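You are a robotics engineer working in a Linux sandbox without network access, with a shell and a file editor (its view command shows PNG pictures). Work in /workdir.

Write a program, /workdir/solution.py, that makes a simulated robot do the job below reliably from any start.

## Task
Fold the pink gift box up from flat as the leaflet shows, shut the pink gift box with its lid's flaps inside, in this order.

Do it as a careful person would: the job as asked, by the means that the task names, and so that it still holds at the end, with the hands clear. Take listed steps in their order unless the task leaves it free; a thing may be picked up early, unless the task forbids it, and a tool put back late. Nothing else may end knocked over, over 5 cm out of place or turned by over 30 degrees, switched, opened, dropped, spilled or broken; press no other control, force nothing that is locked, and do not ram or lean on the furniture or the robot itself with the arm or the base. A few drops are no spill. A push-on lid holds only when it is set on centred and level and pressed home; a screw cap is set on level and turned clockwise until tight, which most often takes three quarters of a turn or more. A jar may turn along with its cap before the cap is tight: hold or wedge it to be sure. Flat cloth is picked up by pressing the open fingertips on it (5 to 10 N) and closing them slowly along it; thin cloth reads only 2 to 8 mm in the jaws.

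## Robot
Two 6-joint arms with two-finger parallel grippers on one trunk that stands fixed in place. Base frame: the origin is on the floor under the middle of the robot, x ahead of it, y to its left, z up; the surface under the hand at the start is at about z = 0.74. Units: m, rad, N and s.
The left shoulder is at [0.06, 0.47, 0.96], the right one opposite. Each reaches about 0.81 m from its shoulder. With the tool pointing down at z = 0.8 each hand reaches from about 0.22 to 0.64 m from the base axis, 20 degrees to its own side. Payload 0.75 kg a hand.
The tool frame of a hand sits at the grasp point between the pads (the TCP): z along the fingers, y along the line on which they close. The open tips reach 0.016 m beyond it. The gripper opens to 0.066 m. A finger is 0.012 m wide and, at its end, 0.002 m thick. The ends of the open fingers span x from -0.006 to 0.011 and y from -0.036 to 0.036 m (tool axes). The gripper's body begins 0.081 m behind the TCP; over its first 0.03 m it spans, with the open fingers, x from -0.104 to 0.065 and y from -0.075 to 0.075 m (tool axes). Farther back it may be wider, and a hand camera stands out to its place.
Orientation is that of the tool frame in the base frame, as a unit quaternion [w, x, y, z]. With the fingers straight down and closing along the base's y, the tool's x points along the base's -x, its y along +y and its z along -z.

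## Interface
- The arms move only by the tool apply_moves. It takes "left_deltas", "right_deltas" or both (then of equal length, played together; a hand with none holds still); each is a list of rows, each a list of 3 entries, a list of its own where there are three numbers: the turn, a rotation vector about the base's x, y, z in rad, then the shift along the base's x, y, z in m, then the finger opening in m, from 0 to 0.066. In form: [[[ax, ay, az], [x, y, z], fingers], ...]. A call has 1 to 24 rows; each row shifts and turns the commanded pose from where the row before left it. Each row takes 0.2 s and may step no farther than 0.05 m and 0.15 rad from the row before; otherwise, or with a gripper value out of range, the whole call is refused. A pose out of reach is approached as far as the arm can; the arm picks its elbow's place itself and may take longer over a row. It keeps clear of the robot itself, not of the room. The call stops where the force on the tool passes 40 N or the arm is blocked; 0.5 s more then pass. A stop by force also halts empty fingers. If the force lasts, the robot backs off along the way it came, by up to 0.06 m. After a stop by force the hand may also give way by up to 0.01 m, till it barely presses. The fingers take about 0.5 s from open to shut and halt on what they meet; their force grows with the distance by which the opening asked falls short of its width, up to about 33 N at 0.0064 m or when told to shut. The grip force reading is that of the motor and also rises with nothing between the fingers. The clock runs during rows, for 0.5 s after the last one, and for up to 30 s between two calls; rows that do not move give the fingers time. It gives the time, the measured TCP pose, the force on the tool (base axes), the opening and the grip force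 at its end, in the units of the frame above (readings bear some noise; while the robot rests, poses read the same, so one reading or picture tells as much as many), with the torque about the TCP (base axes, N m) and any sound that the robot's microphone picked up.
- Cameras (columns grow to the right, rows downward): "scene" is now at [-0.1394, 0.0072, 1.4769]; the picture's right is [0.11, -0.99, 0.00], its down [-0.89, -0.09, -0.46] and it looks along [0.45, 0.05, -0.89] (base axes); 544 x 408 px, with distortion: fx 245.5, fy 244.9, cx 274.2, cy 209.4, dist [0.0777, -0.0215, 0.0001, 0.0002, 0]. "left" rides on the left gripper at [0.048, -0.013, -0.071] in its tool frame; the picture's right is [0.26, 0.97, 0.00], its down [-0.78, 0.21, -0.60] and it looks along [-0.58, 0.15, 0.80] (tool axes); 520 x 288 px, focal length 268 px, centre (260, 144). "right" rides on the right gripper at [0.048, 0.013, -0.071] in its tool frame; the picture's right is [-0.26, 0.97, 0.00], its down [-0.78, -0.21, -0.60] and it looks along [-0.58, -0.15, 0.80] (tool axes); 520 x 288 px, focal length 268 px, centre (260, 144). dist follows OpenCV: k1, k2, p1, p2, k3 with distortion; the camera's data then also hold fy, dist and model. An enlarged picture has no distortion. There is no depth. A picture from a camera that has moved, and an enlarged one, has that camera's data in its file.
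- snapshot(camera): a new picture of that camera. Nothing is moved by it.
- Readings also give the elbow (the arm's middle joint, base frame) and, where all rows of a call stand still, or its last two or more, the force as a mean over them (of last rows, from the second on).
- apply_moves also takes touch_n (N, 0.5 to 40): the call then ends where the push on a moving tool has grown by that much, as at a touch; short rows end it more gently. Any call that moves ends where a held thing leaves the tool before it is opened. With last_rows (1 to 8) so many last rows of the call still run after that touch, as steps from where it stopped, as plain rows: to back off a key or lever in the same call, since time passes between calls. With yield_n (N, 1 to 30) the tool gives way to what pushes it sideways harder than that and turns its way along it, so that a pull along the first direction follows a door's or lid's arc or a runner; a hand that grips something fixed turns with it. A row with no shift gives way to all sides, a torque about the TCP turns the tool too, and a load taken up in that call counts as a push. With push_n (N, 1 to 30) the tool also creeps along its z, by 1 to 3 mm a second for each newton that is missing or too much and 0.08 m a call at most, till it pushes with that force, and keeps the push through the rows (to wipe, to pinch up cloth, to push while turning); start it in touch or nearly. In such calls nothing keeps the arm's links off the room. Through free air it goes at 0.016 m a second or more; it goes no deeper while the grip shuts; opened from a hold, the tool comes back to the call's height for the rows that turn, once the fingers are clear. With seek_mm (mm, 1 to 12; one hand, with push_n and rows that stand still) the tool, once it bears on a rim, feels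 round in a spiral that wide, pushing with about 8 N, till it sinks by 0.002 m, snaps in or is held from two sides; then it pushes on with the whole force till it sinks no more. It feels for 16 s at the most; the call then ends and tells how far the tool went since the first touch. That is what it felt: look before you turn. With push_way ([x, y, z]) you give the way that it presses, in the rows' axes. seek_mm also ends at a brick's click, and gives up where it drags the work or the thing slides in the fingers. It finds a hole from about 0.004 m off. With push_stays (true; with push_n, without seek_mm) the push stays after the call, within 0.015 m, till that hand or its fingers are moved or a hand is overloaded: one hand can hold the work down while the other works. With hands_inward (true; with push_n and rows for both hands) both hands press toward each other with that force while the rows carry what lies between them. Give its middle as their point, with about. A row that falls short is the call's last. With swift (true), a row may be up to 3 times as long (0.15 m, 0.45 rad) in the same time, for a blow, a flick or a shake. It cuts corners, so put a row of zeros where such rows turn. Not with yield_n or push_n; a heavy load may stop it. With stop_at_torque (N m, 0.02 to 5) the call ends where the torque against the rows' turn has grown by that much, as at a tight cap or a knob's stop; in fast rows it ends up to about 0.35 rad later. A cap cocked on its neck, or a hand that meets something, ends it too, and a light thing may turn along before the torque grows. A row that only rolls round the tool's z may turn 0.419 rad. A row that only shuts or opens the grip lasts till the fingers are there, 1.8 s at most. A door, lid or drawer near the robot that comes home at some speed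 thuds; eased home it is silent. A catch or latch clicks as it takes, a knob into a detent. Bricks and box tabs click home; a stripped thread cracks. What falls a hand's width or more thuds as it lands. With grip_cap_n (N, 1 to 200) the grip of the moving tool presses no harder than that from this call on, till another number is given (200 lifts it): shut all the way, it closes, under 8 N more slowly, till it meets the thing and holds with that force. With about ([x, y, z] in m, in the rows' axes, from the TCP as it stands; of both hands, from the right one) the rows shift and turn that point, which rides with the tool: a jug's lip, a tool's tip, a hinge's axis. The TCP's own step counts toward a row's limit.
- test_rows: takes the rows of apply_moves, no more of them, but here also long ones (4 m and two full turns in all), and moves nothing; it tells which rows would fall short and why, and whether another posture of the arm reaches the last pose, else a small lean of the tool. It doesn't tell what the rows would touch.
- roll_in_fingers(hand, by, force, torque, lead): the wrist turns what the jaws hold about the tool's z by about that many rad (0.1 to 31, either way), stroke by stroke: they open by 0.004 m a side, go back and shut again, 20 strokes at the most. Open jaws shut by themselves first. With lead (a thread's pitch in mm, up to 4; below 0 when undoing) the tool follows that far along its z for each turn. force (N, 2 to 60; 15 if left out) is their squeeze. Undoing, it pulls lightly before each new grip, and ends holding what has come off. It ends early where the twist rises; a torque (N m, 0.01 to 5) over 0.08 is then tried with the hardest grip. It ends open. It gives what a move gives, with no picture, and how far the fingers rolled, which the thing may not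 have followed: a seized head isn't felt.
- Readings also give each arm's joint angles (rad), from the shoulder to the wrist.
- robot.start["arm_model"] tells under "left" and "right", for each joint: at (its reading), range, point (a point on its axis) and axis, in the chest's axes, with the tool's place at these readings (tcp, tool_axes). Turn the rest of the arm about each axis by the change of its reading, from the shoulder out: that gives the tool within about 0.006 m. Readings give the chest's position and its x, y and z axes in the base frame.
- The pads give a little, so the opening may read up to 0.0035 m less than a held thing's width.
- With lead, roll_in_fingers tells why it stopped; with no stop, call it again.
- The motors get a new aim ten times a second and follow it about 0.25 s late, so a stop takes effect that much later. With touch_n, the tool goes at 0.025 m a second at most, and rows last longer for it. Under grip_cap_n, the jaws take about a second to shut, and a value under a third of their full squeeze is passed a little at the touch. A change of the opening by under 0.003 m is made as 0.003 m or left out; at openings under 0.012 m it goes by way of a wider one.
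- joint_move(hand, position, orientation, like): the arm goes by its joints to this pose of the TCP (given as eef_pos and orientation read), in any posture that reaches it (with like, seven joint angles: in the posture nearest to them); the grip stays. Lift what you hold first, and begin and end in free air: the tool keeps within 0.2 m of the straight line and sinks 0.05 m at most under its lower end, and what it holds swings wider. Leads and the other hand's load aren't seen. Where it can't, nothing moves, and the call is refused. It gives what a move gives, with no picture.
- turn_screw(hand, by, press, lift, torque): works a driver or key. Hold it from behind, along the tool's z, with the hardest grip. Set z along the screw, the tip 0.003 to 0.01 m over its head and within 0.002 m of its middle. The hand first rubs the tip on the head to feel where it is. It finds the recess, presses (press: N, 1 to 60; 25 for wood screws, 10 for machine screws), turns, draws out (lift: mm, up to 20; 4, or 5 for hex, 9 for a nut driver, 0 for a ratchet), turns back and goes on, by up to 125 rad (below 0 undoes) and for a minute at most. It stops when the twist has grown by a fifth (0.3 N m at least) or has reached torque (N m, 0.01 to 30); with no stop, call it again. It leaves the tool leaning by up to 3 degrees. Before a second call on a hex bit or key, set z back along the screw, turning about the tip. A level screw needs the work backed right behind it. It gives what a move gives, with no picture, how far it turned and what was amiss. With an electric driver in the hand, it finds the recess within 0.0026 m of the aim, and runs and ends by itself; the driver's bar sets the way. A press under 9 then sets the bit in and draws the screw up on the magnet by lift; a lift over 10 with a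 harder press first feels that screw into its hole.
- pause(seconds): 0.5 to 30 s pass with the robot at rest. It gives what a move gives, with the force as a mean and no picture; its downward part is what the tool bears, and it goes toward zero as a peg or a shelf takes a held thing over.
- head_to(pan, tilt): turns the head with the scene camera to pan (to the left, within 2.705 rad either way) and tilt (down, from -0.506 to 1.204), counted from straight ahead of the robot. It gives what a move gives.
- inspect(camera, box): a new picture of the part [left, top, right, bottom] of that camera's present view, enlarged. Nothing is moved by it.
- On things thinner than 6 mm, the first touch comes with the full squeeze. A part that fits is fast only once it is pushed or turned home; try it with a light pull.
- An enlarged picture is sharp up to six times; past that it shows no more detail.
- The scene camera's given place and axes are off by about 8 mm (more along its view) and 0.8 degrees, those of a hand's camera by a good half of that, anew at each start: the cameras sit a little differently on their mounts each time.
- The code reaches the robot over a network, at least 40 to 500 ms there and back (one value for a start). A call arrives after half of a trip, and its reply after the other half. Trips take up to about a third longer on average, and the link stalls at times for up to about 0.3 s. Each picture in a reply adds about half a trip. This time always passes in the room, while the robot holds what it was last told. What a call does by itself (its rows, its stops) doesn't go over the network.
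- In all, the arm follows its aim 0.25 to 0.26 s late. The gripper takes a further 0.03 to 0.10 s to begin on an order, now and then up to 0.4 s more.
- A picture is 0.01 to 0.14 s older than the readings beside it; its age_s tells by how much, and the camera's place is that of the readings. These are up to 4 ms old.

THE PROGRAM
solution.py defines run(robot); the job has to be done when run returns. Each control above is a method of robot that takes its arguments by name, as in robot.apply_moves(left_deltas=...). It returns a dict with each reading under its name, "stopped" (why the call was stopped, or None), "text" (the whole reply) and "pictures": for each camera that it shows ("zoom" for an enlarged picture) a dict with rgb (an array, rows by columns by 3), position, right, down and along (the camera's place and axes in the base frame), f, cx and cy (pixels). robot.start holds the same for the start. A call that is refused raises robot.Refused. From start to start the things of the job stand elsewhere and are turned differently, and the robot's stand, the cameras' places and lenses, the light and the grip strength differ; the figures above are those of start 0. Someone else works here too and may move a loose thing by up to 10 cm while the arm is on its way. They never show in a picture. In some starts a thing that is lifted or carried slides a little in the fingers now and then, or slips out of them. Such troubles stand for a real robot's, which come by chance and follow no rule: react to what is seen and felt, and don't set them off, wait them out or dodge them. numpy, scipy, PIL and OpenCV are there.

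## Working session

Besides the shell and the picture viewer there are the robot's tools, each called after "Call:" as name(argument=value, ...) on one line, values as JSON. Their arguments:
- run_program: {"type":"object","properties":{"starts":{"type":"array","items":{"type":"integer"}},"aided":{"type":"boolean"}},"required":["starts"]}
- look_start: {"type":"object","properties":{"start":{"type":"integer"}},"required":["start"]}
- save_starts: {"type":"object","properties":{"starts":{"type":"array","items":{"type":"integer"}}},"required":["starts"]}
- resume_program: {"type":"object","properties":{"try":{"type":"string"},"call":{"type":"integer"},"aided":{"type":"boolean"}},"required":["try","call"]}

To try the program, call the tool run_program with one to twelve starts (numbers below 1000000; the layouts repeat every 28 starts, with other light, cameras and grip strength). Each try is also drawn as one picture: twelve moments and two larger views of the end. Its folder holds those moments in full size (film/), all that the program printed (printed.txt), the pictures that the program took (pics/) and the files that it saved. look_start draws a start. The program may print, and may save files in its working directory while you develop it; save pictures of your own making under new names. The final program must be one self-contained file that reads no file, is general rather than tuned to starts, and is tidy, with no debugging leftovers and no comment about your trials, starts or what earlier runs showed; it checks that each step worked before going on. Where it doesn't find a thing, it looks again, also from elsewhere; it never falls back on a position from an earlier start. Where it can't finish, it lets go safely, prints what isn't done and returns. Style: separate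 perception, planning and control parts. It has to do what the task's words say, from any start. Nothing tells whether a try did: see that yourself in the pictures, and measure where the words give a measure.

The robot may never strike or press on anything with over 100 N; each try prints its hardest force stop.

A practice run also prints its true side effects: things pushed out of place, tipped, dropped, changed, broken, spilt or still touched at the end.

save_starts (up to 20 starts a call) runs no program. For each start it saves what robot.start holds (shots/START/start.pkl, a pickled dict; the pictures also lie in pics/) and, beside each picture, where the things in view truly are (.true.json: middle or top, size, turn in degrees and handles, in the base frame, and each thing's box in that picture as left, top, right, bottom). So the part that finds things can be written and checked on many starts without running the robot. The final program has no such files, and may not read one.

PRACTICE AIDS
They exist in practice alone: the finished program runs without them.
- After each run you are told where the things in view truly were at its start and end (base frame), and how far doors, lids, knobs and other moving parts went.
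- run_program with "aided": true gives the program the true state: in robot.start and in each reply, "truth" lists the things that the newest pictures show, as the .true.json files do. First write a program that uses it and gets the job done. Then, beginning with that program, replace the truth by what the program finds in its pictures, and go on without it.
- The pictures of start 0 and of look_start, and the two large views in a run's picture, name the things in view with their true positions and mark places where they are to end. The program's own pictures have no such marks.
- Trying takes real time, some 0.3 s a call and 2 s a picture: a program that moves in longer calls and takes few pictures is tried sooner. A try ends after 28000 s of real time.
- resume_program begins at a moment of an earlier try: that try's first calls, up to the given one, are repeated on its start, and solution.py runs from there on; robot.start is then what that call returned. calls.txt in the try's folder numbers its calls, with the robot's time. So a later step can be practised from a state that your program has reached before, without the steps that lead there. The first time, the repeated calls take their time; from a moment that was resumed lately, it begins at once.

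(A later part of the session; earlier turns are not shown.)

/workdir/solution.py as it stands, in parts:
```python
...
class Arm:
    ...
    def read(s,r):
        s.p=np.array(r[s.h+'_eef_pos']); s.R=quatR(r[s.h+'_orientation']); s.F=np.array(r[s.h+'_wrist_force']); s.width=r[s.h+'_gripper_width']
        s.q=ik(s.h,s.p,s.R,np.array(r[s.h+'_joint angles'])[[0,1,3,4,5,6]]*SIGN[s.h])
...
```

```bash
cd /workdir && for e in 26 28 29 30; do echo "## e$e"; cat dev/e$e.py; done; echo; cat dev/vt.py; echo '## v6'; cat dev/v6.py; echo '## v8'; cat dev/v8.py; echo '## mock'; cat dev/mock.py; cat dev/b; cat dev/build.py
```

```text
## e26
def main(c):
    P,V=c.P,c.V; c.locate(); p='left'; g='right'; W=lambda Y:Flap(P(87,Y,1.5),V(1,0,0),35,V(0,-1,0),(20,20))
    far=W(219); leave(c,g); c.go(right=tipto(P(-60,-20,130),lean(90,20)),joint=True); far.lam=(25,15)
    c.go(left=[far.grip(a,18,shift=UP*0.002) for a in (105,120,135)],wait=3); c.go(left=[far.grip(a,18,shift=UP*0.002) for a in (110,88)]); c.go(left=far.grip(88,20,0.05),wait=2); relocate(c); c.angles('bent')
    flatten(c,p,W(208)); relocate(c); assert now(c,'right lid wing',90)>88; far=W(208)
    c.go(left=[far.grip(92,18,0.04),far.grip(92,18)],wait=3); carry(c,p,(0.352,-0.09,0)); letgo(c,p); relocate(c)
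    hold(c,g,P(15,180,3),(azim(V(0,1,0)),35),13)
    f=Flap(P(-58,262.7,1.5),V(0,1,0),35,V(1,0,0),(0,0)); rise2(c,p,f,0); leave(c,g); c.go(right=tipto(P(-20,-150,170),lean(90,20)),joint=True); bend(c,p,f,120); letgo(c,p,0.05); relocate(c)
    c.go(left=tipto(P(0,360,170),lean(-90,10)),joint=True); frontcarry(c,g,(0.375,0.078,0)); c.go(right=tipto(P(-20,-260,150),lean(90,20)),joint=True)
    tilt(c,p); shut(c)
    assert now(c,'lid',60)>55
    tuck(c)
## e28
def main(c):
    P,V=c.P,c.V; p='left'; g='right'; a=c.arm[p]; b=c.arm[g]; Z=lambda t:c.zoom(P(0,0,50),0.18,t); W=0.066
    F=lambda X:Flap(P(X,262.7,1.5),V(0,1,0),35,V(1,0,0),(0,0)); f=F(-58)
    leave(c,g); c.go(right=tipto(P(-20,-150,170),lean(90,20)),joint=True); carry(c,p,(0.395,-0.06,0)); f=F(-58)
    c.go(left=[f.grip(x,18,shift=UP*0.002) for x in (105,120,135)],wait=3); c.go(left=[f.grip(x,18,shift=UP*0.002) for x in (110,88)]); c.go(left=f.grip(88,20,0.05),wait=2); relocate(c); c.angles('bent')
    flatten(c,p,F(-45)); c.go(left=(a.p+UP*0.06,),free=True); relocate(c); c.angles('flat')
    c.go(left=tipto(P(0,360,170),lean(-90,10)),joint=True); frontcarry(c,g,(0.385,0.078,0)); c.go(right=tipto(P(-20,-260,150),lean(90,20)),joint=True)
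    tilt(c,p)
    wallhold(c,0); relocate(c); s=shove(c,42,70,W,36); sh=lambda y,z:(s[0]+V(0,y,z),s[1],W)
    c.go(left=tipto(P(0,260,240),lean(-90,20)),joint=True); c.go(left=sh(0.19,0.10),joint=True,free=True,wait=1); c.go(left=[sh(0.17,0.01),sh(0.15,0.004)],free=True,wait=1)
    c.go(left=[sh(0.12,0.004),sh(0.085,0.04),sh(0.04,0.05),sh(0.03,0.004),s],step=0.02)
    a.push=V(0,-2,0); c.go(left=[shove(c,x,t,W,r) for x,r,t in ((52,36,71),(63,35,73),(75,34,73))],step=0.006)
    a.push=V(0,-4,0); b.push=b.push+V(0,3,0)
    c.go(left=[shove(c,x,70,W,33) for x in (85,90)],right=(None,),step=0.006); Z('90')
    for t in (50,41): c.go(left=shove(c,90,t,W,33),turn=0.05,wait=1); Z('t%d'%t)
    a.push=0*UP; b.push=b.push*[0,0,1]; c.go(left=(None,),right=(None,)); b.push=0*UP; c.go(right=[(b.p+V(0,-0.005,0.008),),(b.p+V(0,-0.06,0.015),)],free=True); Z('left'); relocate(c)
    c.go(right=tipto(P(0,-130,150),lean(90,35,180),0))
    c.go(right=corner(c,160,5,52,dz=45),joint=True,free=True,wait=1)
    c.go(right=corner(c,161,5,52),step=0.01,wait=1); Z('on'); c.hand(g)
    c.go(right=corner(c,168,5,52),step=0.004,wait=1); Z('in'); c.show(g); c.hand(g)
    assert now(c,'lid flap',90)>85 and now(c,'lid',90)+now(c,'back wall',90)>168
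    c.go(right=corner(c,181,5,52),step=0.004,wait=5); Z('home'); c.show(g)
    c.go(left=[(a.p+V(0,0.015,0.015),),(a.p+V(0,0.06,0.08),)],free=True); Z('one'); c.call('pause',seconds=5)
    c.go(right=corner(c,181,5,52,dz=20),step=0.003); Z('20'); c.go(right=corner(c,181,5,52,dz=120)); Z('free'); c.call('pause',seconds=20); Z('end')
## e29
def main(c):
    P,V=c.P,c.V; p='left'; g='right'; a=c.arm[p]; b=c.arm[g]; Z=lambda t:c.zoom(P(0,0,50),0.18,t); W=0.066
    relocate(c); C=lambda psi,t,w,dz=0:corner(c,psi,t,w,22,dz,89)
    c.go(right=C(156,8,56),step=0.01,wait=1); Z('on'); c.show(g); c.show(p); p0=a.p.copy()
    c.go(right=C(156,11,45),lag=1); a.push=V(0,-3,0); b.push=V(0,3,0)
    c.go(right=[C(156,20,38),C(156,30,32)],left=(None,),lag=1,turn=0.06,wait=1); Z('30'); c.show(g); c.show(p)
    a.push=V(0,-5,0); b.push=V(0,5,0)
    c.go(right=C(156,41,28),left=(None,),lag=1,turn=0.06,wait=1); Z('41'); c.show(g); c.show(p); c.hand(g)
    for k in range(2):
        if now(c,'lid flap',110)>103: break
        a.push=a.push+V(0,-1.5,0); b.push=b.push+V(0,2,0); c.go(right=(None,),left=(None,),wait=2); Z('more'); c.show(g); c.show(p)
    assert now(c,'lid flap',110)>98
    c.go(right=C(169,38,28),step=0.005,wait=1); Z('in'); c.show(g); c.hand(g)
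    a.push=0*UP; b.push=0*UP
    c.go(right=[C(170,22,34),C(171,10,44),C(172,5,52)],left=(None,),lag=1,wait=1); Z('open')
    c.go(right=C(181,5,52),step=0.004,wait=5); Z('home'); c.show(g)
    c.go(left=[(a.p+V(0,0.015,0.015),),(a.p+V(0,0.06,0.08),)],free=True); Z('one'); c.call('pause',seconds=3)
    c.go(right=C(181,5,52,20),step=0.003); Z('20'); c.go(right=C(181,5,52,130)); Z('free'); c.call('pause',seconds=30); Z('end')
## e30
def main(c):
    P,V=c.P,c.V
    c.go(left=tipto([0.36,0.36,0.92],DOWN),right=tipto([0.36,-0.36,0.92],DOWN),joint=True,free=True,wait=1)
    c.scene=c.snap('scene'); c.zoom(P(0,65,0),0.29,'all')
    for X,Y in ((-70,-100),(70,-100),(-70,70),(70,70),(-70,225),(70,225)): c.zoom(P(X,Y,0),0.115,'tile')
    for h,s in (('left',1),('right',-1)):
        for x,y,z,az,t,roll in ((.36,.15,.08,90,0,0),(.36,.15,.08,0,0,0),(.36,.15,.08,180,0,0),(.36,.03,.08,90,20,0),(.36,.03,.08,90,40,0),(.36,.03,.1,90,55,180),(.36,.06,.08,90,20,180),(.38,.1,.08,90,30,90),(.38,.1,.08,90,30,-90),(.38,.15,.1,90,65,90),(.38,.15,.1,90,65,-90),(.5,.07,.08,90,30,0),(.5,.07,.08,60,30,0),(.5,.12,.08,90,20,180),(.44,.12,.07,0,-25,0),(.36,.15,.08,90,0,0)):
            try: c.go(**{h:tipto([x,s*y,0.74+z],lean(-s*az,t,roll))},joint=True,free=True,wait=2)
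            except ValueError as e: continue
            c.hand(h)
        for w in (0.03,0.0): c.go(**{h:(None,None,w)},wait=3); c.hand(h)
        c.go(**{h:tipto([0.36,s*0.36,0.92],DOWN)},joint=True,free=True)

import pickle,glob,json,sys,time
exec(open('/workdir/src/a_geometry.py').read()); exec(open('/workdir/src/b_vision.py').read())
np.set_printoptions(precision=1,suppress=True,linewidth=200)
NAMES={'left side':'near side','right side':'far side','left front ear':'near front ear','right front ear':'far front ear','left back ear':'near back ear','right back ear':'far back ear','left lid wing':'near wing','right lid wing':'far wing','lid flap':'flap'}
def cam(p): return Frame(np.array(p['position'])*1000,Rotation.from_matrix(np.c_[p['right'],p['down'],p['along']]).as_matrix())
def true_state(T,folds=None):
    t={x['name'].replace('pink gift box','').strip():x for x in T if x['name'].startswith('pink gift box')}; f=dict(folds or FLAT)
    for n,x in t.items():
        if 'now' in x: f[NAMES.get(n,n)]=x['now']
    if '' not in t: return None,f
    c=np.array(t['']['centre'])*1000; a=[]
    for n,off in (('left side',np.pi),('right side',0),('back wall',np.pi/2),('front wall',-np.pi/2)):
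        if n in t: d=np.array(t[n]['pivot'])*1000-c; a.append(np.exp(1j*(np.arctan2(d[1],d[0])-off)))
    return Frame.on_table(c[0],c[1],np.degrees(np.angle(sum(a))) if a else t['']['yaw']),f
def draw(p,v,place,folds,k=2):
    im=cv2.resize(np.ascontiguousarray(p['rgb']),None,fx=k,fy=k,interpolation=cv2.INTER_CUBIC); m=cv2.resize(v.hidden,None,fx=k,fy=k)>0.5; im[m]=im[m]//2+np.array([0,0,60],np.uint8)
    e=outline(v,place,folds); o=border_offsets(v,e,3)
    for px,d in zip(e.pixels,o): cv2.circle(im,tuple(int(round(x)) for x in ((px+0.5)*k-0.5)*16),int(0.9*k*16),(0,255,0) if abs(d)<1 else (255,255,0) if abs(d)<2 else (255,0,0),-1,cv2.LINE_AA,4)
    return im
def sheet(ims,cols,W=1500,fn='/tmp/m.png'):
    w=W//cols; ims=[cv2.resize(i,(w,int(w*i.shape[0]/i.shape[1])),interpolation=cv2.INTER_AREA) for i in ims]; rows=[]
    for k in range(0,len(ims),cols):
        r=ims[k:k+cols]; h=max(i.shape[0] for i in r); r=np.hstack([np.pad(i,((0,h-i.shape[0]),(0,0),(0,0))) for i in r]); rows.append(np.pad(r,((0,0),(0,w*cols-r.shape[1]),(0,0))))
    cv2.imwrite(fn,np.vstack(rows)[...,::-1])
def start(i):
    s=pickle.load(open(f'/workdir/shots/{i}/start.pkl','rb')); j=json.load(open(glob.glob(f'/workdir/shots/{i}/pics/*scene*.true.json')[0]))
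    return s,true_state(j if isinstance(j,list) else j['things'])[0]
def log(run): return pickle.load(open(glob.glob(f'/workdir/runs/{run}_start*/log.pkl')[0],'rb'))
def tool(r,h): q=r[h+'_orientation']; return Frame(np.array(r[h+'_eef_pos'])*1000,Rotation.from_quat(list(q[1:])+list(q[:1])).as_matrix())
## v6
exec(open('/workdir/dev/vt.py').read())
from scipy.optimize import least_squares
np.set_printoptions(precision=2)
def tool(r,h): q=r[h+'_orientation']; return Frame(np.array(r[h+'_eef_pos'])*1000,Rotation.from_quat(list(q[1:])+list(q[:1])).as_matrix())
def corners(v,h):
    g=cv2.resize(v.grey,None,fx=3,fy=3,interpolation=cv2.INTER_CUBIC); o=[]
    if h=='right': g=g[:,::-1]
    for (x0,x1,y0,y1),ds in (((110,225,20,135),((1,-1),(1,0.3))),((300,410,65,175),((0,-1),(-1,-0.1)))):
        c=g[3*y0:3*y1,3*x0:3*x1]; m=c<0.55*np.percentile(c,10)+0.45*np.percentile(c,65); m=cv2.morphologyEx(m.astype(np.uint8),cv2.MORPH_OPEN,disc(2)); n,l,st,_=cv2.connectedComponentsWithStats(m); y,x=np.nonzero(l==1+st[1:,4].argmax())
        for d in ds: k=np.argsort(x*d[0]+y*d[1])[-5:]; o.append([(x[k].mean()-1)/3+x0,(y[k].mean()-1)/3+y0])
    o=np.array(o)
    if h=='right': o[:,0]=519-o[:,0]
    return o
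D=[]
for i in range(20):
    s,B=start(i)
    for h in ('left','right'):
        p=s['pictures'][h]; M=tool(s,h).inverse()@cam(p); v=View(p,M); D.append((i,h,v,s[h+'_gripper_width']*500,corners(v,h)))
def P3(th,h,w):
    s=1 if h=='left' else -1
    return np.array([[th[0],-s*(w+th[1]),16],[th[2],-s*(w+th[3]),16],[th[4],s*(w+th[5]),16],[th[6],s*(w+th[7]),16]])
def res(x): return np.concatenate([(d[2].project(P3(x[:8],d[1],d[3])-o)-d[4]).ravel()/0.6 for d,o in zip(D,x[8:].reshape(-1,3))]+[x[8:]/3])
r=least_squares(res,np.r_[-5,1,5,0,-5,1,5,0,np.zeros(3*len(D))],loss='soft_l1',f_scale=3); off=r.x[8:].reshape(-1,3)
print(r.x[:8]); print(np.abs(r.fun[:320].reshape(-1,8)*0.6).max(1)); print(off.std(0),off[[0,1,2,3,10,11]]); pickle.dump({(d[0],d[1]):o for d,o in zip(D,off)},open('/tmp/off.pkl','wb'))
print([np.mean([d[2].camera.axes for d in D if d[1]==h],0) for h in ('left','right')])
## v8
exec(open('/workdir/dev/vt.py').read())
from scipy.optimize import least_squares
ns={}; exec(open('dev/lib2.py').read().split('class Arm')[0],ns); fk,ik,SIGN,SH,Rz,Ry=[ns[k] for k in ('fk','ik','SIGN','SH','Rz','Ry')]
np.set_printoptions(precision=1,suppress=True,linewidth=200)
OFF=pickle.load(open('/tmp/off.pkl','rb'))
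def grav(h,q):
    p,R,J=fk(h,q,True); R1=Rz(q[0])@Ry(q[1]); E=SH[h]+R1@[0.05955,0,0.3]; W=p-0.1998*R[:,2]; pts=[SH[h],SH[h],E,W,W,W]; ax=J[3:].T
    ms=[(0.8,(SH[h]+E)/2,1),(0.7,(E+W)/2,2),(0.9,W+0.09*R[:,2]-0.01*R[:,0],5)]
    return np.array([sum(m*np.cross(c-pts[j],[0,0,-9.81])@ax[j] for m,c,k in ms if k>=j) for j in range(6)])
data={}
for i in (0,1,5):
    L=pickle.load(open(f'runs/057_start{i}/log.pkl','rb')); B=start(i)[1]
    for e in L:
        if e.get('tag') not in ('l','r'): continue
        h='left' if e['tag']=='l' else 'right'; r=[x for x in L if x['n']<e['n'] and 'left_eef_pos' in x['r']][-1]['r']; T=tool(r,h); p=e['pic']
        if r[h+'_gripper_width']<0.06: continue
        v=View(p,cam(p).shifted(T.axes@OFF[i,h])); f=refine(v,B,FLAT,(10,10,8,3,3,3),{},(45,35,25,18,12,8,5,3,3))
        ed=outline(v,f.place,FLAT); o=border_offsets(v,ed,2); k=np.isfinite(o); X=mark_points(unfold(Frame(),FLAT),ed.marks[k])
        q=ik(h,T.origin/1000,T.axes,np.array(r[h+'_joint angles'])[[0,1,3,4,5,6]]*SIGN[h])
        data.setdefault((i,h),[]).append(dict(q=q,M=T.inverse()@v.camera,X=X,u=ed.pixels[k]+ed.inward[k]*o[k,None],n=ed.inward[k],v=v,B=B,tau=grav(h,q),own=(B@f.place.inverse())(T((3.5,0,16))),T=T))
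def model(x,h,d):
    dq=np.radians(x[:6]+x[6:12]*d['tau']+x[12:18]*np.tanh(d['tau']/0.05)); p,R=fk(h,d['q']+dq); return Frame(p*1000+x[21:24],R)@Frame(x[24:27],from_vector(np.radians(x[27:30])))
def res(x,h,D):
    out=[]
    for d in D:
        C=model(x,h,d)@d['M']@Frame((0,0,0),from_vector(np.radians(x[18:21]))); s=C.inverse()(d['B'](d['X'])); out.append((((d['v'].centre+d['v'].focal*s[:,:2]/s[:,2:])-d['u'])*d['n']).sum(1)/3)
    return np.concatenate(out)
for name,S in (('offsets',[2]*6+[0]*12+[.5]*3+[1]*3+[1]*3+[0]*3),('+sag',[2]*6+[0,1,1,2,2,0]+[0]*6+[.5]*3+[1]*3+[1]*3+[0]*3),('+play',[2]*6+[0,1,1,2,2,0]+[0,0,0,1,1,1]+[.5]*3+[1]*3+[1]*3+[0]*3),('+base',[2]*6+[0,1,1,2,2,0]+[0,0,0,1,1,1]+[.5]*3+[8]*3+[4]*3+[2]*3)):
    S=np.array(S,float); print(name)
    for (i,h),D in data.items():
        r=least_squares(lambda y:np.r_[res(y*S,h,D),y],np.zeros(30),loss='soft_l1'); x=r.x*S; e=np.array([model(x,h,d)((3.5,0,16))-d['own'] for d in D])
        print(i,h[0],'px %.1f'%(3*np.sqrt(np.mean(res(x,h,D)**2))),'tip',np.sqrt((e**2).mean(0)),x[:6],*([x[7:11].round(2).tolist()] if name!='offsets' else []),*([x[15:18],x[18:21],x[21:24],x[24:27],x[27:]] if name in('+base',) else []))
## mock
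"""kinematic dry run of solution.py: python3 dev/mock.py [RUN CALL]"""
import sys,pickle,glob,os,numpy as np
from scipy.spatial.transform import Rotation as Rot
sys.path.insert(0,'/workdir'); import importlib; S=importlib.import_module('solution')
run,n=(int(sys.argv[1]),int(sys.argv[2])) if len(sys.argv)>2 else (9,1)
log=pickle.load(open(glob.glob(f'/workdir/runs/{run:03d}_*')[0]+'/log.pkl','rb'))
log=[e for e in log if e['n']<=n] or log[:1]
r0=[e['r'] for e in log if 'left_eef_pos' in e['r']][-1]
tr={}
for e in log:
    for x in e['r'].get('truth') or []: tr[x['name']]=x
class M:
    class Refused(Exception): pass
    def __init__(s):
        s.start=dict(r0); s.start['truth']=list(tr.values()); s.a={h:S.Arm(h,r0) for h in S.HANDS}; s.t=0; s.n=n if len(sys.argv)>2 else 0; s.low=set(); s.worst={h:[0,9] for h in S.HANDS}
        s.pic=pickle.load(open('/workdir/shots/0/start.pkl','rb'))['pictures']; s.pic['zoom']=s.pic['scene']
    def rep(s):
        s.n+=1
        r=dict(r0); r.update(text='',stopped=None,truth=list(tr.values()),pictures=s.pic)
        for h,a in s.a.items():
            q=Rot.from_matrix(a.R).as_quat(); j=np.zeros(7); j[[0,1,3,4,5,6]]=a.q*S.SIGN[h]
            r.update({h+'_eef_pos':a.p.copy(),h+'_orientation':[q[3],*q[:3]],h+'_joint angles':j,h+'_gripper_width':a.width})
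        return r
    def apply_moves(s,**k):
        for h,a in s.a.items():
            for t,d,w in k.get(h+'_deltas',[]):
                assert np.linalg.norm(t)<=0.15 and np.linalg.norm(d)<=0.05 and 0<=w<=0.066,(t,d,w)
                a.p=a.p+d; a.R=S.Rv(t)@a.R; a.q=S.ik(h,a.p,a.R,a.q); a.width=w if w>0 or 'grip_cap_n' not in k else a.width
                if abs(a.q[4])<0.22: s.low.add((h[0],s.n+1))
                if np.linalg.norm(a.p-0.1998*a.R[:,2]-S.SH[h])>0.585: s.low.add((h[0]+'far',s.n+1))
                s.worst[h]=[max(s.worst[h][0],np.linalg.norm(a.p-0.1998*a.R[:,2]-S.SH[h])),min(s.worst[h][1],abs(a.q[4]))]
        s.t+=0.5+0.2*max(len(k.get(h+'_deltas',[])) for h in s.a)
        return s.rep()
    def __getattr__(s,name): return lambda **k:s.rep()
os.makedirs('/tmp/mock',exist_ok=True); os.chdir('/tmp/mock'); m=M(); S.run(m)
L=open('out.txt').read().strip().split('\n')
print([l for l in L if 'Error' in l] or 'ok',f'{len(L)} lines t={m.t:.0f}',{h:np.round(v,3).tolist() for h,v in m.worst.items()},'near singular:',sorted(m.low))
#!/bin/bash
cd /workdir; e=$1; shift; python3 dev/build.py dev/lib2.py dev/$e.py $@ && python3 dev/mock.py $@
import sys,pickle
lib,exp=sys.argv[1:3]
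st=None
if len(sys.argv)>3:
    import glob
    d=glob.glob(f'/workdir/runs/{int(sys.argv[3]):03d}_*')[0]; n=int(sys.argv[4])
    e=[x for x in pickle.load(open(d+'/log.pkl','rb')) if x['n']==n][0]
    st=dict(n=n,cmd=e['cmd'],mem=e.get('mem',{}))
open('/workdir/solution.py','w').write(open(lib).read()+open("/workdir/dev/prim.py").read()+f'\nSTATE={st!r}\n'+open(exp).read())
```

```bash
cd /workdir && for r in 029 030 031 032 033 034; do echo "## $r"; ls runs/${r}_start0 | tr '\n' ' ' | cut -c1-200; echo; python3 - <<EOF
s=open('runs/${r}_start0/solution.py').read()
i=s.rfind('def main')
print(s[i:i+2500])
EOF
done
```

```text
## 029
calls.txt film film.png log.pkl out.txt pics printed.txt solution.py v162_l.png v164_l.png v166_l.png v168_l.png v170_l.png v172_l.png v174_l.png v176_l.png v178_l.png 

def main(c):
    P,V=c.P,c.V; h='right'; a=c.arm[h]
    f=Flap(P(-10,-76.6,1.5),V(0,-1,0),91,V(1,0,0),(0,0))
    inner=lambda y,z,b,w=0.0:tipto(f.at(-y,z-1.5),f.R(b),w,-f.sd)
    c.hand('left','pressed')
    for z in (47,55,47,38):
        c.go(right=inner(45,z,-25,0.055),step=0.007,wait=3); c.hand('left',str(z)); c.show(h)
    p,R=fk('left',c.arm['left'].qd); c.go(left=(p,R,0.03),wait=2); c.hand('left','open'); c.go(left=(p+UP*0.05,),free=True); c.hand('left','up')
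    c.go(left=tipto(P(-20,20,50),lean(-90,40),0.066),joint=True); c.hand('left','view')
    c.go(right=inner(42,25,-20,0.05),step=0.007,wait=3); c.hand('left','25'); c.show(h)

## 030
calls.txt film film.png log.pkl out.txt pics printed.txt solution.py v173_l.png v175_l.png v178_z.png 

def main(c):
    P,V=c.P,c.V; h='right'; a=c.arm[h]; c.mem['box']=[0.385,-0.042,rad(2.3)]
    f=Flap(P(-10,-76.6,1.5),V(0,-1,0),91,V(1,0,0),(0,0))
    inner=lambda y,z,b,w=0.0:tipto(f.at(-y,z-1.5),f.R(b),w,-f.sd)
    def down(t,b,d=31,gap=0):
        y,z=6.8+d*np.cos(rad(t))+1.5*np.sin(rad(t)),44.5-d*np.sin(rad(t))+1.5*np.cos(rad(t))
        return inner(y,z,b,(y+1.5+gap)/np.cos(rad(b))/1000)
    for t,b,gap in ((25,-22,8),(40,-18,4),(55,-12,2),(70,-5,0),(85,0,0)):
        c.go(right=down(t,b,gap=gap),step=0.005,turn=0.05,wait=3); c.hand('left',str(t)); c.show(h)
    c.go(right=(None,None,0),wait=4); c.hand('left','shut'); c.show(h)
    letgo(c,'left'); c.hand('left'); letgo(c,'right'); c.go(left=tipto(P(-50,200,150),DOWN),right=tipto(P(-50,-200,150),DOWN),joint=True); c.zoom(P(0,-20,20),0.17)

## 031
calls.txt film film.png log.pkl out.txt pics printed.txt solution.py v179_l.png v181_l.png v183_l.png v185_l.png v188_l.png v192_z.png 

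def main(c):
    P,V=c.P,c.V; h='right'; a=c.arm[h]; c.mem['box']=[0.385,-0.042,rad(2.3)]
    f=Flap(P(-10,-76.6,1.5),V(0,-1,0),91,V(1,0,0),(0,0))
    inner=lambda y,z,b,w=0.0:tipto(f.at(-y,z-1.5),f.R(b),w,-f.sd)
    def down(t,b,d=31,gap=0):
        y,z=6.8+d*np.cos(rad(t))+1.5*np.sin(rad(t)),44.5-d*np.sin(rad(t))+1.5*np.cos(rad(t))
        return inner(y,z,b,(y+1.5+gap)/np.cos(rad(b))/1000)
    for t,b,gap in ((55,-12,2),(70,-5,0),(85,0,0)):
        c.go(right=down(t,b,gap=gap),step=0.005,turn=0.05,wait=3); c.hand('left',str(t)); c.show(h)
    c.go(right=(None,None,0),wait=4); c.hand('left','shut'); c.show(h)
    letgo(c,'left'); c.hand('left'); letgo(c,'right'); c.go(left=tipto(P(-50,200,150),DOWN),right=tipto(P(-50,-200,150),DOWN),joint=True); c.zoom(P(0,-20,20),0.17)

## 032
calls.txt film film.png log.pkl out.txt pics printed.txt solution.py v183_l.png v185_l.png v187_l.png v189_l.png v191_l.png v193_l.png v195_l.png v198_l.png v202_z.png 

def main(c):
    P,V=c.P,c.V; h='right'; a=c.arm[h]
    f=Flap(P(-10,-76.6,1.5),V(0,-1,0),91,V(1,0,0),(0,0))
    O=a.tip(f.sd)+UP*0.000; c.say(c.local(O))
    def rock(b,w): p=tipto(O,f.R(b),w,f.sd); return p[0],p[1],0.0
    c.go(right=rock(-4,a.width),wait=3); c.hand('left','shut'); c.show(h)
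    for b in (-10,-16,0,6,-10,0):
        c.go(right=rock(b,a.width),turn=0.04,wait=2); c.hand('left',str(b)); c.show(h)
    letgo(c,'left'); c.hand('left'); letgo(c,'right'); c.go(left=tipto(P(-50,200,150),DOWN),right=tipto(P(-50,-200,150),DOWN),joint=True); c.zoom(P(0,-20,20),0.17)

## 033
calls.txt film film.png log.pkl out.txt pics printed.txt solution.py v209_r.png v211_r.png v217_r.png v219_r.png v225_r.png v227_r.png v229_z.png 

def main(c):
    P,V=c.P,c.V; h='right'; a=c.arm[h]; c.locate()
    R=lean(90+np.degrees(c.mem['box'][2]),5)
    for X,F in ((0,10),(0,22),(50,22)):
        hold(c,h,P(X,-73,46),R,F); c.go(right=(None,),wait=3); c.hand(h,str(F)); c.show(h); leave(c,h,0.04); c.hand(h,'off')
    c.go(right=tipto(P(-50,-200,150),DOWN),joint=True); c.zoom(P(0,-50,20),0.1)

## 034
calls.txt film film.png log.pkl out.txt pics printed.txt solution.py v234_r.png v236_r.png v238_r.png v240_r.png v242_r.png v244_z.png 

def main(c):
    P,V=c.P,c.V; h='right'; a=c.arm[h]; c.locate()
    R=lean(90+np.degrees(c.mem['box'][2]),50); p=P(0,-76.6+20,46)
    c.go(right=tipto(p+UP*0.05,R,0),joint=True,free=True,wait=1); c.go(right=tipto(p+UP*0.015,R,0),free=True)
    for z in (0,-6,-12,-18):
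        c.go(right=tipto(p+UP*z/1000,R,0),step=0.004,wait=2,may_stop=True); c.hand(h,str(z)); c.show(h)
    leave(c,h,0.04); c.hand(h,'off')
    c.go(right=tipto(P(-50,-200,150),DOWN),joint=True); c.zoom(P(0,-50,20),0.1)
```

View /workdir/start0/pics/000_scene.png

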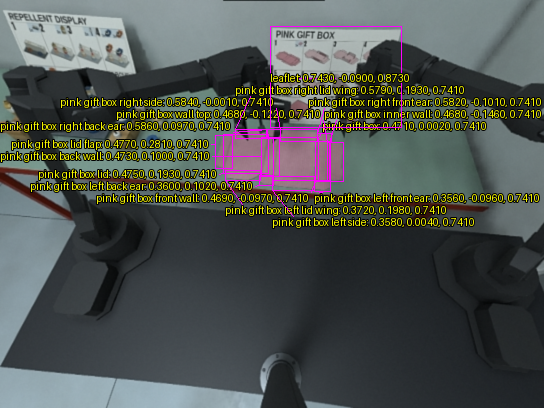

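```bash
cd /workdir && for r in 022 023 024 025 026 027 028; do echo "## $r: $(head -1 runs/${r}_start0/calls.txt | cut -c1-80) .. $(tail -1 runs/${r}_start0/calls.txt | cut -c1-60)"; python3 - <<EOF
import re
s=open('runs/${r}_start0/solution.py').read()
i=s.rfind('def main')
m=re.search(r"STATE=\{'n': (\d+)",s)
print('from',m and m.group(1)); print(s[i:i+1500])
EOF
done 2>&1 | cut -c1-330; sed -n 1,12p runs/028_start0/calls.txt | cut -c1-200
```

```text
## 022: 1 1.3 s head_to .. 58 66.2 s inspect
from 11
def main(c):
    P,V=c.P,c.V; relocate(c)
    drag(c,(0.42,-0.065,0))
    pinch(c,'right',P(91.5,-45,0),V(1,0,0),43.3,V(0,1,0),name='RS'); relocate(c)
    pinch(c,'right',P(0,-126.4,0),V(0,-1,0),41.6,V(1,0,0),name='IW',top=36); relocate(c)
    pinch(c,'left',P(87,205,0),V(1,0,0),35,V(0,-1,0),name='RLW',margin=1); relocate(c)
    pinch(c,'left',P(0,262.7,0),V(0,1,0),35,V(1,0,0),name='LF',margin=0); relocate(c)

## 023: 1 1.3 s head_to .. 119 128.7 s snapshot
from 21
def main(c):
    P,V=c.P,c.V; relocate(c); c.angles()
    c.go(right=(c.arm['right'].p+[0,-0.08,0.02],))
    for m in (0.3,-0.3): one(c,'left',P(87,205,0),V(1,0,0),35,V(0,-1,0),5,'right lid wing',margin=m)
    for m in (0.3,-0.3): one(c,'right',P(91.5,-50,0),V(1,0,0),43.3,V(0,1,0),19,'right side',margin=m)
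    hold(c,'left',P(30,20,3),lean(-70,35),12)
    for Fz,Fx,b in ((4,6,-7),(2,3,-7),(4,10,-7)):
        two(c,'right',P(91.5,-50,0),V(1,0,0),43.3,V(0,1,0),30,'right side',Fz,Fx,b); relocate(c)
    c.angles()

## 024: 1 1.3 s head_to .. 50 69.8 s inspect
from None
def main(c):
    P,V=c.P,c.V
    for k in range(2): drag(c,(0.415,0.005,0)); c.say(c.mem['box'])
    pair(c,0,91.5,43.3); c.zoom(P(0,0,0),0.3); relocate(c)
    ears(c,'left'); leave(c,'right'); hold(c,'left',P(0,45,3),(azim(V(0,-1,0)),30),13); ears(c,'right'); leave(c,'left'); c.zoom(P(0,0,0),0.25)

## 025: 1 1.3 s head_to .. 103 147.9 s inspect
from 20
def main(c):
    P,V=c.P,c.V
    pair(c,0,91.5,43.3); c.zoom(P(0,0,0),0.3); relocate(c)
    ears(c,'left'); leave(c,'right'); hold(c,'left',P(0,45,3),(azim(V(0,-1,0)),30),13); ears(c,'right'); leave(c,'left'); c.zoom(P(0,0,0),0.25)

## 026: 1 1.3 s head_to .. 110 171.3 s inspect
from 20
def main(c):
    P,V=c.P,c.V
    pair(c,0,91.5,43.3,goal=(0.395,0.055,0)); c.say(c.mem['box'])
    hold(c,'right',P(0,-140,3),(azim(V(0,1,0)),25),13); ear(c,'left',1); ear(c,'left',-1,goal=(0.395,-0.055,0)); relocate(c); c.say(c.mem['box'])
    hold(c,'left',P(0,150,3),(azim(V(0,-1,0)),25),13); ear(c,'right',1); ear(c,'right',-1); leave(c,'left'); c.zoom(P(0,0,0),0.25)

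## 027: 1 1.3 s head_to .. 123 191.9 s inspect
from 98
def main(c):
    P,V=c.P,c.V
    letgo(c,'left',0.03,0.05); leave(c,'right'); relocate(c); wallgrip(c,'left',-91.5,0,43); carry(c,'left',(0.385,-0.04,0)); letgo(c,'left'); relocate(c); c.say(c.mem['box'])
    hold(c,'left',P(0,150,3),(azim(V(0,-1,0)),25),13); ear(c,'right',1); ear(c,'right',-1); leave(c,'left'); relocate(c); c.say(c.mem['box'])
    wallgrip(c,'left',-91.5,30,43,25); front(c); letgo(c,'right'); letgo(c,'left'); c.zoom(P(0,-20,20),0.17)

## 028: 1 1.3 s head_to .. 170 267.4 s inspect
from 115
def main(c):
    P,V=c.P,c.V
    ear(c,'right',1); ear(c,'right',-1); leave(c,'left'); relocate(c); c.say(c.mem['box'])
    wallgrip(c,'left',-91.5,30,43,25); front(c); letgo(c,'right'); letgo(c,'left'); c.zoom(P(0,-20,20),0.17)

1 1.3 s head_to
2 1.5 s snapshot
3 5.5 s apply_moves
4 6.6 s apply_moves
5 8.0 s apply_moves
6 9.2 s apply_moves
7 11.1 s apply_moves
8 12.0 s apply_moves
9 13.0 s apply_moves
10 14.0 s apply_moves
11 15.4 s apply_moves
12 15.6 s snapshot
```

```bash
cd /workdir && python3 - <<'EOF'
import pickle,glob
for r in (56,):
    L=pickle.load(open(glob.glob(f'runs/{r:03d}_*/log.pkl')[0],'rb'))
    e=[x for x in L if x['name']=='apply_moves'][0]
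    print({k:(v if k not in('text','truth') else None) for k,v in e['r'].items()})
    print(e['r']['text'][:1200])
    e=[x for x in L if 'pic' in x][-1]
    print({k:v for k,v in e['pic'].items() if k!='rgb'})
    for t in e['r']['truth'][:6]: print(t)
EOF
for r in 044 045 046 047 048 049 050 051 052 053 054 055 056; do python3 - <<EOF
import re
s=open('runs/${r}_start0/solution.py').read()
m=re.search(r"STATE=\{'n': (\d+)",s)
print('$r from',m and m.group(1),end='; ')
EOF
done; cat dev/e25.py
```

```text
{'stopped': None, 'text': None, 't': 628.2, 'left_eef_pos': [0.3789, 0.1306, 0.8025], 'left_orientation': [0.007, 0.005, 0.943, -0.332], 'left_wrist_force': [1.8, -0.7, 2.4], 'left_moment': [-0.16, 0.23, -0.12], 'left_gripper_width': 0.0659, 'left_finger_force': 0.0, 'left_joint angles': [0.593, 0.504, 0.0, 1.97, 1.199, 0.585, -0.431], 'left_elbow': [0.223, 0.36, 1.1941], 'right_eef_pos': [0.3761, -0.006, 0.8483], 'right_orientation': [0.002, 0.009, 0.998, 0.07], 'right_wrist_force': [-7.8, -11.2, 1.0], 'right_moment': [0.24, -0.02, 0.03], 'right_gripper_width': 0.056, 'right_finger_force': 0.2, 'right_joint angles': [0.944, 0.77, 0.0, 1.098, 0.086, 1.159, 0.932], 'right_elbow': [0.2069, -0.2659, 1.1338], "right joints allow a turn about the tool's z of": [2.094, -3.84], 'chest position': [-0.0001, 0.0001, 0.96], 'chest axes': [[1.0, 0.0, 0.0], [0.0, 1.0, 0.0], [0.0, 0.0, 1.0]], 'head pan, tilt': [0.0, 0.899], 'truth': None}
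t: 628.2
left_eef_pos: [0.3789, 0.1306, 0.8025]
left_orientation: [0.007, 0.005, 0.943, -0.332]
left_wrist_force: [1.8, -0.7, 2.4]
left_moment: [-0.16, 0.23, -0.12]
left_gripper_width: 0.0659
left_finger_force: 0.0
left_joint angles: [0.593, 0.504, 0.0, 1.97, 1.199, 0.585, -0.431]
left_elbow: [0.223, 0.36, 1.1941]
right_eef_pos: [0.3761, -0.006, 0.8483]
right_orientation: [0.002, 0.009, 0.998, 0.07]
right_wrist_force: [-7.8, -11.2, 1.0]
right_moment: [0.24, -0.02, 0.03]
right_gripper_width: 0.056
right_finger_force: 0.2
right_joint angles: [0.944, 0.77, 0.0, 1.098, 0.086, 1.159, 0.932]
right_elbow: [0.2069, -0.2659, 1.1338]
right joints allow a turn about the tool's z of: [2.094, -3.84]
chest position: [-0.0001, 0.0001, 0.96]
chest axes: [[1.0, 0.0, 0.0], [0.0, 1.0, 0.0], [0.0, 0.0, 1.0]]
head pan, tilt: [0.0, 0.899]
{'position': array([-0.125 ,  0.    ,  1.4918]), 'right': array([ 1.e-04, -1.e+00,  0.e+00]), 'down': array([-7.83e-01, -1.00e-04, -6.22e-01]), 'along': array([ 6.22e-01,  1.00e-04, -7.83e-01]), 'f': 1303.3, 'cx': 359.7, 'cy': 145.9, 'age_s': 0.02}
{'name': 'pink gift box', 'centre': [0.374, 0.05, 0.741], 'size': [0.183, 0.153, 0.003], 'yaw': -4.0, 'tilt': 0, 'foot_top_z': [0.74, 0.743]}
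{'name': 'pink gift box back wall', 'centre': [0.379, 0.128, 0.763], 'moves': 'turns', 'axis': [1.0, -0.06, 0.0], 'pivot': [0.379, 0.127, 0.741], 'now': 87.3, 'shut_open': [90.0, 0.0]}
{'name': 'pink gift box left back ear', 'centre': [0.312, 0.128, 0.763], 'handles': [[0.33, 0.127, 0.754]], 'moves': 'turns', 'axis': [0.01, 0.0, -1.0], 'pivot': [0.287, 0.129, 0.764], 'now': 89.4, 'shut_open': [90.0, 0.0]}
{'name': 'pink gift box wall top', 'centre': [0.37, -0.023, 0.785], 'moves': 'turns', 'axis': [-1.0, 0.06, 0.0], 'pivot': [0.369, -0.027, 0.784], 'now': 88.9, 'shut_open': [90.0, 0.0]}
{'name': 'pink gift box lid', 'centre': [0.375, 0.057, 0.781], 'moves': 'turns', 'axis': [1.0, -0.06, 0.0], 'pivot': [0.379, 0.129, 0.784], 'now': 95.1, 'shut_open': [90.0, 0.0]}
{'name': 'pink gift box inner wall', 'centre': [0.37, -0.019, 0.764], 'handles': [[0.37, -0.019, 0.75]], 'moves': 'turns', 'axis': [-1.0, 0.06, 0.0], 'pivot': [0.37, -0.02, 0.785], 'now': 90.2, 'shut_open': [90.0, 0.0]}
044 from 297; 045 from 311; 046 from 311; 047 from 370; 048 from 380; 049 from 397; 050 from 452; 051 from 506; 052 from 532; 053 from 311; 054 from 400; 055 from 350; 056 from 408; def main(c):
    P,V=c.P,c.V; c.locate(); p='left'; g='right'; a=c.arm[p]; b=c.arm[g]; Z=lambda t:c.zoom(P(0,20,50),0.19,t)
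    wallhold(c,0); relocate(c); bw=now(c,'back wall',45)
    s=shove(c,bw,54,0,40,2); sh=lambda y,z:(s[0]+V(0,y,z),s[1],0)
    c.go(left=tipto(P(0,200,260),lean(-90,20)),joint=True); c.go(left=sh(0.15,0.10),joint=True,free=True,wait=1); c.go(left=[sh(0.11,0.02),sh(0.04,0.003)],free=True); c.go(left=s,step=0.012); Z('at'); c.show(p)
    a.push=V(0,-2,0); c.go(left=[shove(c,x,t,0,r) for x,r,t in ((48,39,55),(60,37,58),(75,35,60))],step=0.006); Z('75'); c.show(p)
    a.push=V(0,-5,0); b.push=b.push+V(0,3,0)
    c.go(left=[shove(c,x,60,0,34) for x in (85,92)],right=(None,),step=0.006); Z('90'); c.show(p); c.show(g)
    for t,w in ((60,0.03),(58,0.042),(52,0.044),(45,0.044),(38,0.044)):
        c.go(left=shove(c,92,t,w,33),turn=0.04,wait=2); Z('t%d'%t); c.show(p)
```

```bash
cd /workdir && for r in 035 036 037 038 039 040 041 042 043 044 045 046; do python3 - <<EOF
import re
s=open('runs/${r}_start0/solution.py').read()
m=re.search(r"STATE=\{'n': (\d+)",s)
i=s.rfind('def main')
if '$r' in ('035','036','043','044','046'): print('## $r from',m and m.group(1)); print(s[i:i+1300])
else: print('## $r from',m and m.group(1))
EOF
done | cut -c1-300; python3 dev/sheet.py 2>&1 | head -2; cat dev/sheet.py
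```

```text
## 035 from 244
def main(c):
    P,V=c.P,c.V; c.locate()
    wallgrip(c,'right',-91.5,-10,43); carry(c,'right',(0.407,-0.195,0)); letgo(c,'right'); relocate(c); c.say(c.mem['box'])
    pair(c,205,87,35,dY=30,T=2,top=110,tl=22,goal=(0.347,-0.15,0)); c.say(c.mem['box'])
    lidflap(c); letgo(c,'left'); c.zoom(P(0,100,20),0.25)

## 036 from 314
def main(c):
    P,V=c.P,c.V; h='left'
    f=Flap(P(-55,262.7,1.5),V(0,1,0),35,V(1,0,0),(0,0))
    c.go(left=[f.push(72,-18,10,0),f.push(72,-18,17,0)]+[f.push(72,-18,17,0,w) for w in (0.05,0.035,0.02,0.008)]+[f.grip(72,18)],wait=3); leave(c,'right')
    c.go(left=f.grip(90,18)); carry(c,h,(0.36,0.08,0)); f=Flap(P(-55,262.7,1.5),V(0,1,0),35,V(1,0,0),(0,0)); overbend(c,h,f,2,125)
    raise_lid(c); c.go(left=(P(0,200,220),DOWN),joint=True); relocate(c); c.zoom(P(0,50,60),0.25); frontgrip(c,'right'); carry(c,'right',(0.43,0,-np.pi/2)); letgo(c,'right',0.04); relocate(c); c.say(c.mem['box']); c.zoom(P(0,50,60),0.25)

## 037 from 314
## 038 from 253
## 039 from 253
## 040 from 253
## 041 from 253
## 042 from 253
## 043 from 297
def main(c):
    P,V=c.P,c.V; c.locate(); p='left'
    far=Flap(P(87,203,1.5),V(1,0,0),35,V(0,-1,0),(20,20))
    curl(c,p,far,25,125,11); relocate(c); assert type(c.robot).__name__=='M' or c.truth()['right lid wing']['now']>45
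    far.H=P(87,203,1.5); curl(c,p,far,66,178,11,near=True,fit=False); relocate(c); far=Flap(P(87,203,1.5),V(1,0,0),35,V(0,-1,0),(20,20))
    c.go(left=[far.grip(92,18,0.05),far.grip(92,18)],wait=3); carry(c,p,(0.352,-0.09,0)); letgo(c,p); relocate(c); c.say(c.mem['box'])
    wallhold(c); c.show('right'); relocate(c); c.say(c.mem['box'])
    f=Flap(P(-58,262.7,1.5),V(0,1,0),35,V(1,0,0),(0,0)); curl(c,p,f,0,130,16,fit=False); leave(c,p,0.05); relocate(c)
    sweep1(c)

## 044 from 297
def main(c):
    P,V=c.P,c.V; c.locate(); p='left'; g='right'; W=lambda Y:Flap(P(87,Y,1.5),V(1,0,0),35,V(0,-1,0),(25,15))
    hold(c,g,P(-15,150,3),(azim(V(0,1,0)),25),13)
    far=W(222); far.fit(c,p,lambda:[up(far.push(25,-5,8,-10),0.04),far.push(25,-5,8,-10),far.push(70,-5),far.push(86,-4),far.grip(86,18)]+[far.grip(x,18) for x in (105,115,125,135)])
    rise2(c,p,far,25); leave(c,g); c.go(right=tipto(P(-40,30,130),lean(90,20)),joint=True); carry(c,p,(0.385,-0.15,0)); lam=far.lam; far=W(222); far.lam=lam
    bend(c,p,far,135); c.go(left=far.grip(74,18,0.066),wait=2); relocate(c); assert type(c.robot).__name__=='M' or c.truth()['right lid wing']['now']>45
    far=W(203); curl(c,p,far,72,178,13,near=True); relocate(c); far=W(203)
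    c.go(left=[far.grip(92,18,0.05),far.grip(92,18)],wait=3); carry(c,p,(0.352,-0.09,0)); letgo(c,p); relocate(c); c.say(c.mem['box'])
    hold(c,g,P(15,180,3),(azim(V(0,1,0)),35),13)
    f=Flap(P(-58,262.7,1.5),V(0,1,0),35,V(1,0,0),(0,0)); rise2(c,p,f,0); leave(c,g); wallhold(c); c.show('right'); bend(c,p,f,125); letgo(c,p,0.05); relocate(c); c.say(c.mem['box'])
    sweep1(c)

## 045 from 311
## 046 from 311
def main(c):
    P,V=c.P,c.V; c.locate(); p='left'; g='right'; W=lambda Y:Flap(P(87,Y,1.5),V(1,0,0),35,V(0,-1,0),(25,15))
    far=W(219); leave(c,g); c.go(right=tipto(P(-60,-20,130),lean(90,20)),joint=True)
    c.go(left=[far.grip(a,18,shift=UP*0.002) for a in (105,120,135)],wait=1); c.hand(p,'135'); c.show(p)
    for a in (145,152,158,164):
        r=c.go(left=far.grip(a,18,shift=UP*0.004),wait=2,may_stop=True); c.zoom(P(20,219,20),0.13,'%d'%a); c.show(p)
        if r['stopped']: break
    c.go(left=[far.grip(a,18,shift=UP*0.002) for a in (140,120,105,90)],free=True); c.go(left=far.grip(90,18,0.03),wait=3); relocate(c); c.angles('set'); far=W(215)
    c.go(left=[far.grip(90,18,0.03),far.grip(90,18)],wait=3); carry(c,p,(0.352,-0.09,0)); letgo(c,p); relocate(c); c.say(c.mem['box'])
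    hold(c,g,P(15,180,3),(azim(V(0,1,0)),35),13)
    f=Flap(P(-58,262.7,1.5),V(0,1,0),35,V(1,0,0),(0,0)); rise2(c,p,f,0); leave(c,g); hold(c,g,P(10,-15,3),lean(azim(V(0,1,0)),40,180),13); bend(c,p,f,110); letgo(c,p,0.05); relocate(c); c.say(c.mem['box'])
    sweep1(c); leave(c,g); relocate(c); c.angles('rest')

Traceback (most recent call last):
  File "/workdir/dev/sheet.py", line 3, in <module>
import sys,glob
from PIL import Image,ImageDraw
d=sorted(glob.glob('/workdir/runs/*'))[-1] if sys.argv[1]=='-' else glob.glob(f'/workdir/runs/{int(sys.argv[1]):03d}_*')[0]
fs=sorted(glob.glob(d+'/v[0-9]*.png'))
cols=int(sys.argv[2]) if len(sys.argv)>2 else 3
if len(sys.argv)>3:
    sel=sys.argv[3:]
    if '-' in sel[0]:
        a,b=map(int,sel[0].split('-')); fs=[f for f in fs if a<=int(f.split('/')[-1][1:].split('_')[0])<=b]
    else: fs=[f for f in fs if int(f.split('/')[-1][1:].split('_')[0]) in map(int,sel)]
w=min(1500//cols,760); h=int(w*max(Image.open(f).height/Image.open(f).width for f in fs))
W=Image.new('RGB',(w*cols,h*((len(fs)+cols-1)//cols)))
for k,f in enumerate(fs):
    im=Image.open(f).convert('RGB'); im=im.resize((w,int(im.height*w/im.width)),Image.LANCZOS).point(lambda v:int(255*(v/255)**0.7))
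    ImageDraw.Draw(im).text((3,3),f.split('/')[-1][:-4],fill=(255,255,0))
    W.paste(im,((k%cols)*w,(k//cols)*h))
W.save('/tmp/m.png'); print(d,len(fs))
```

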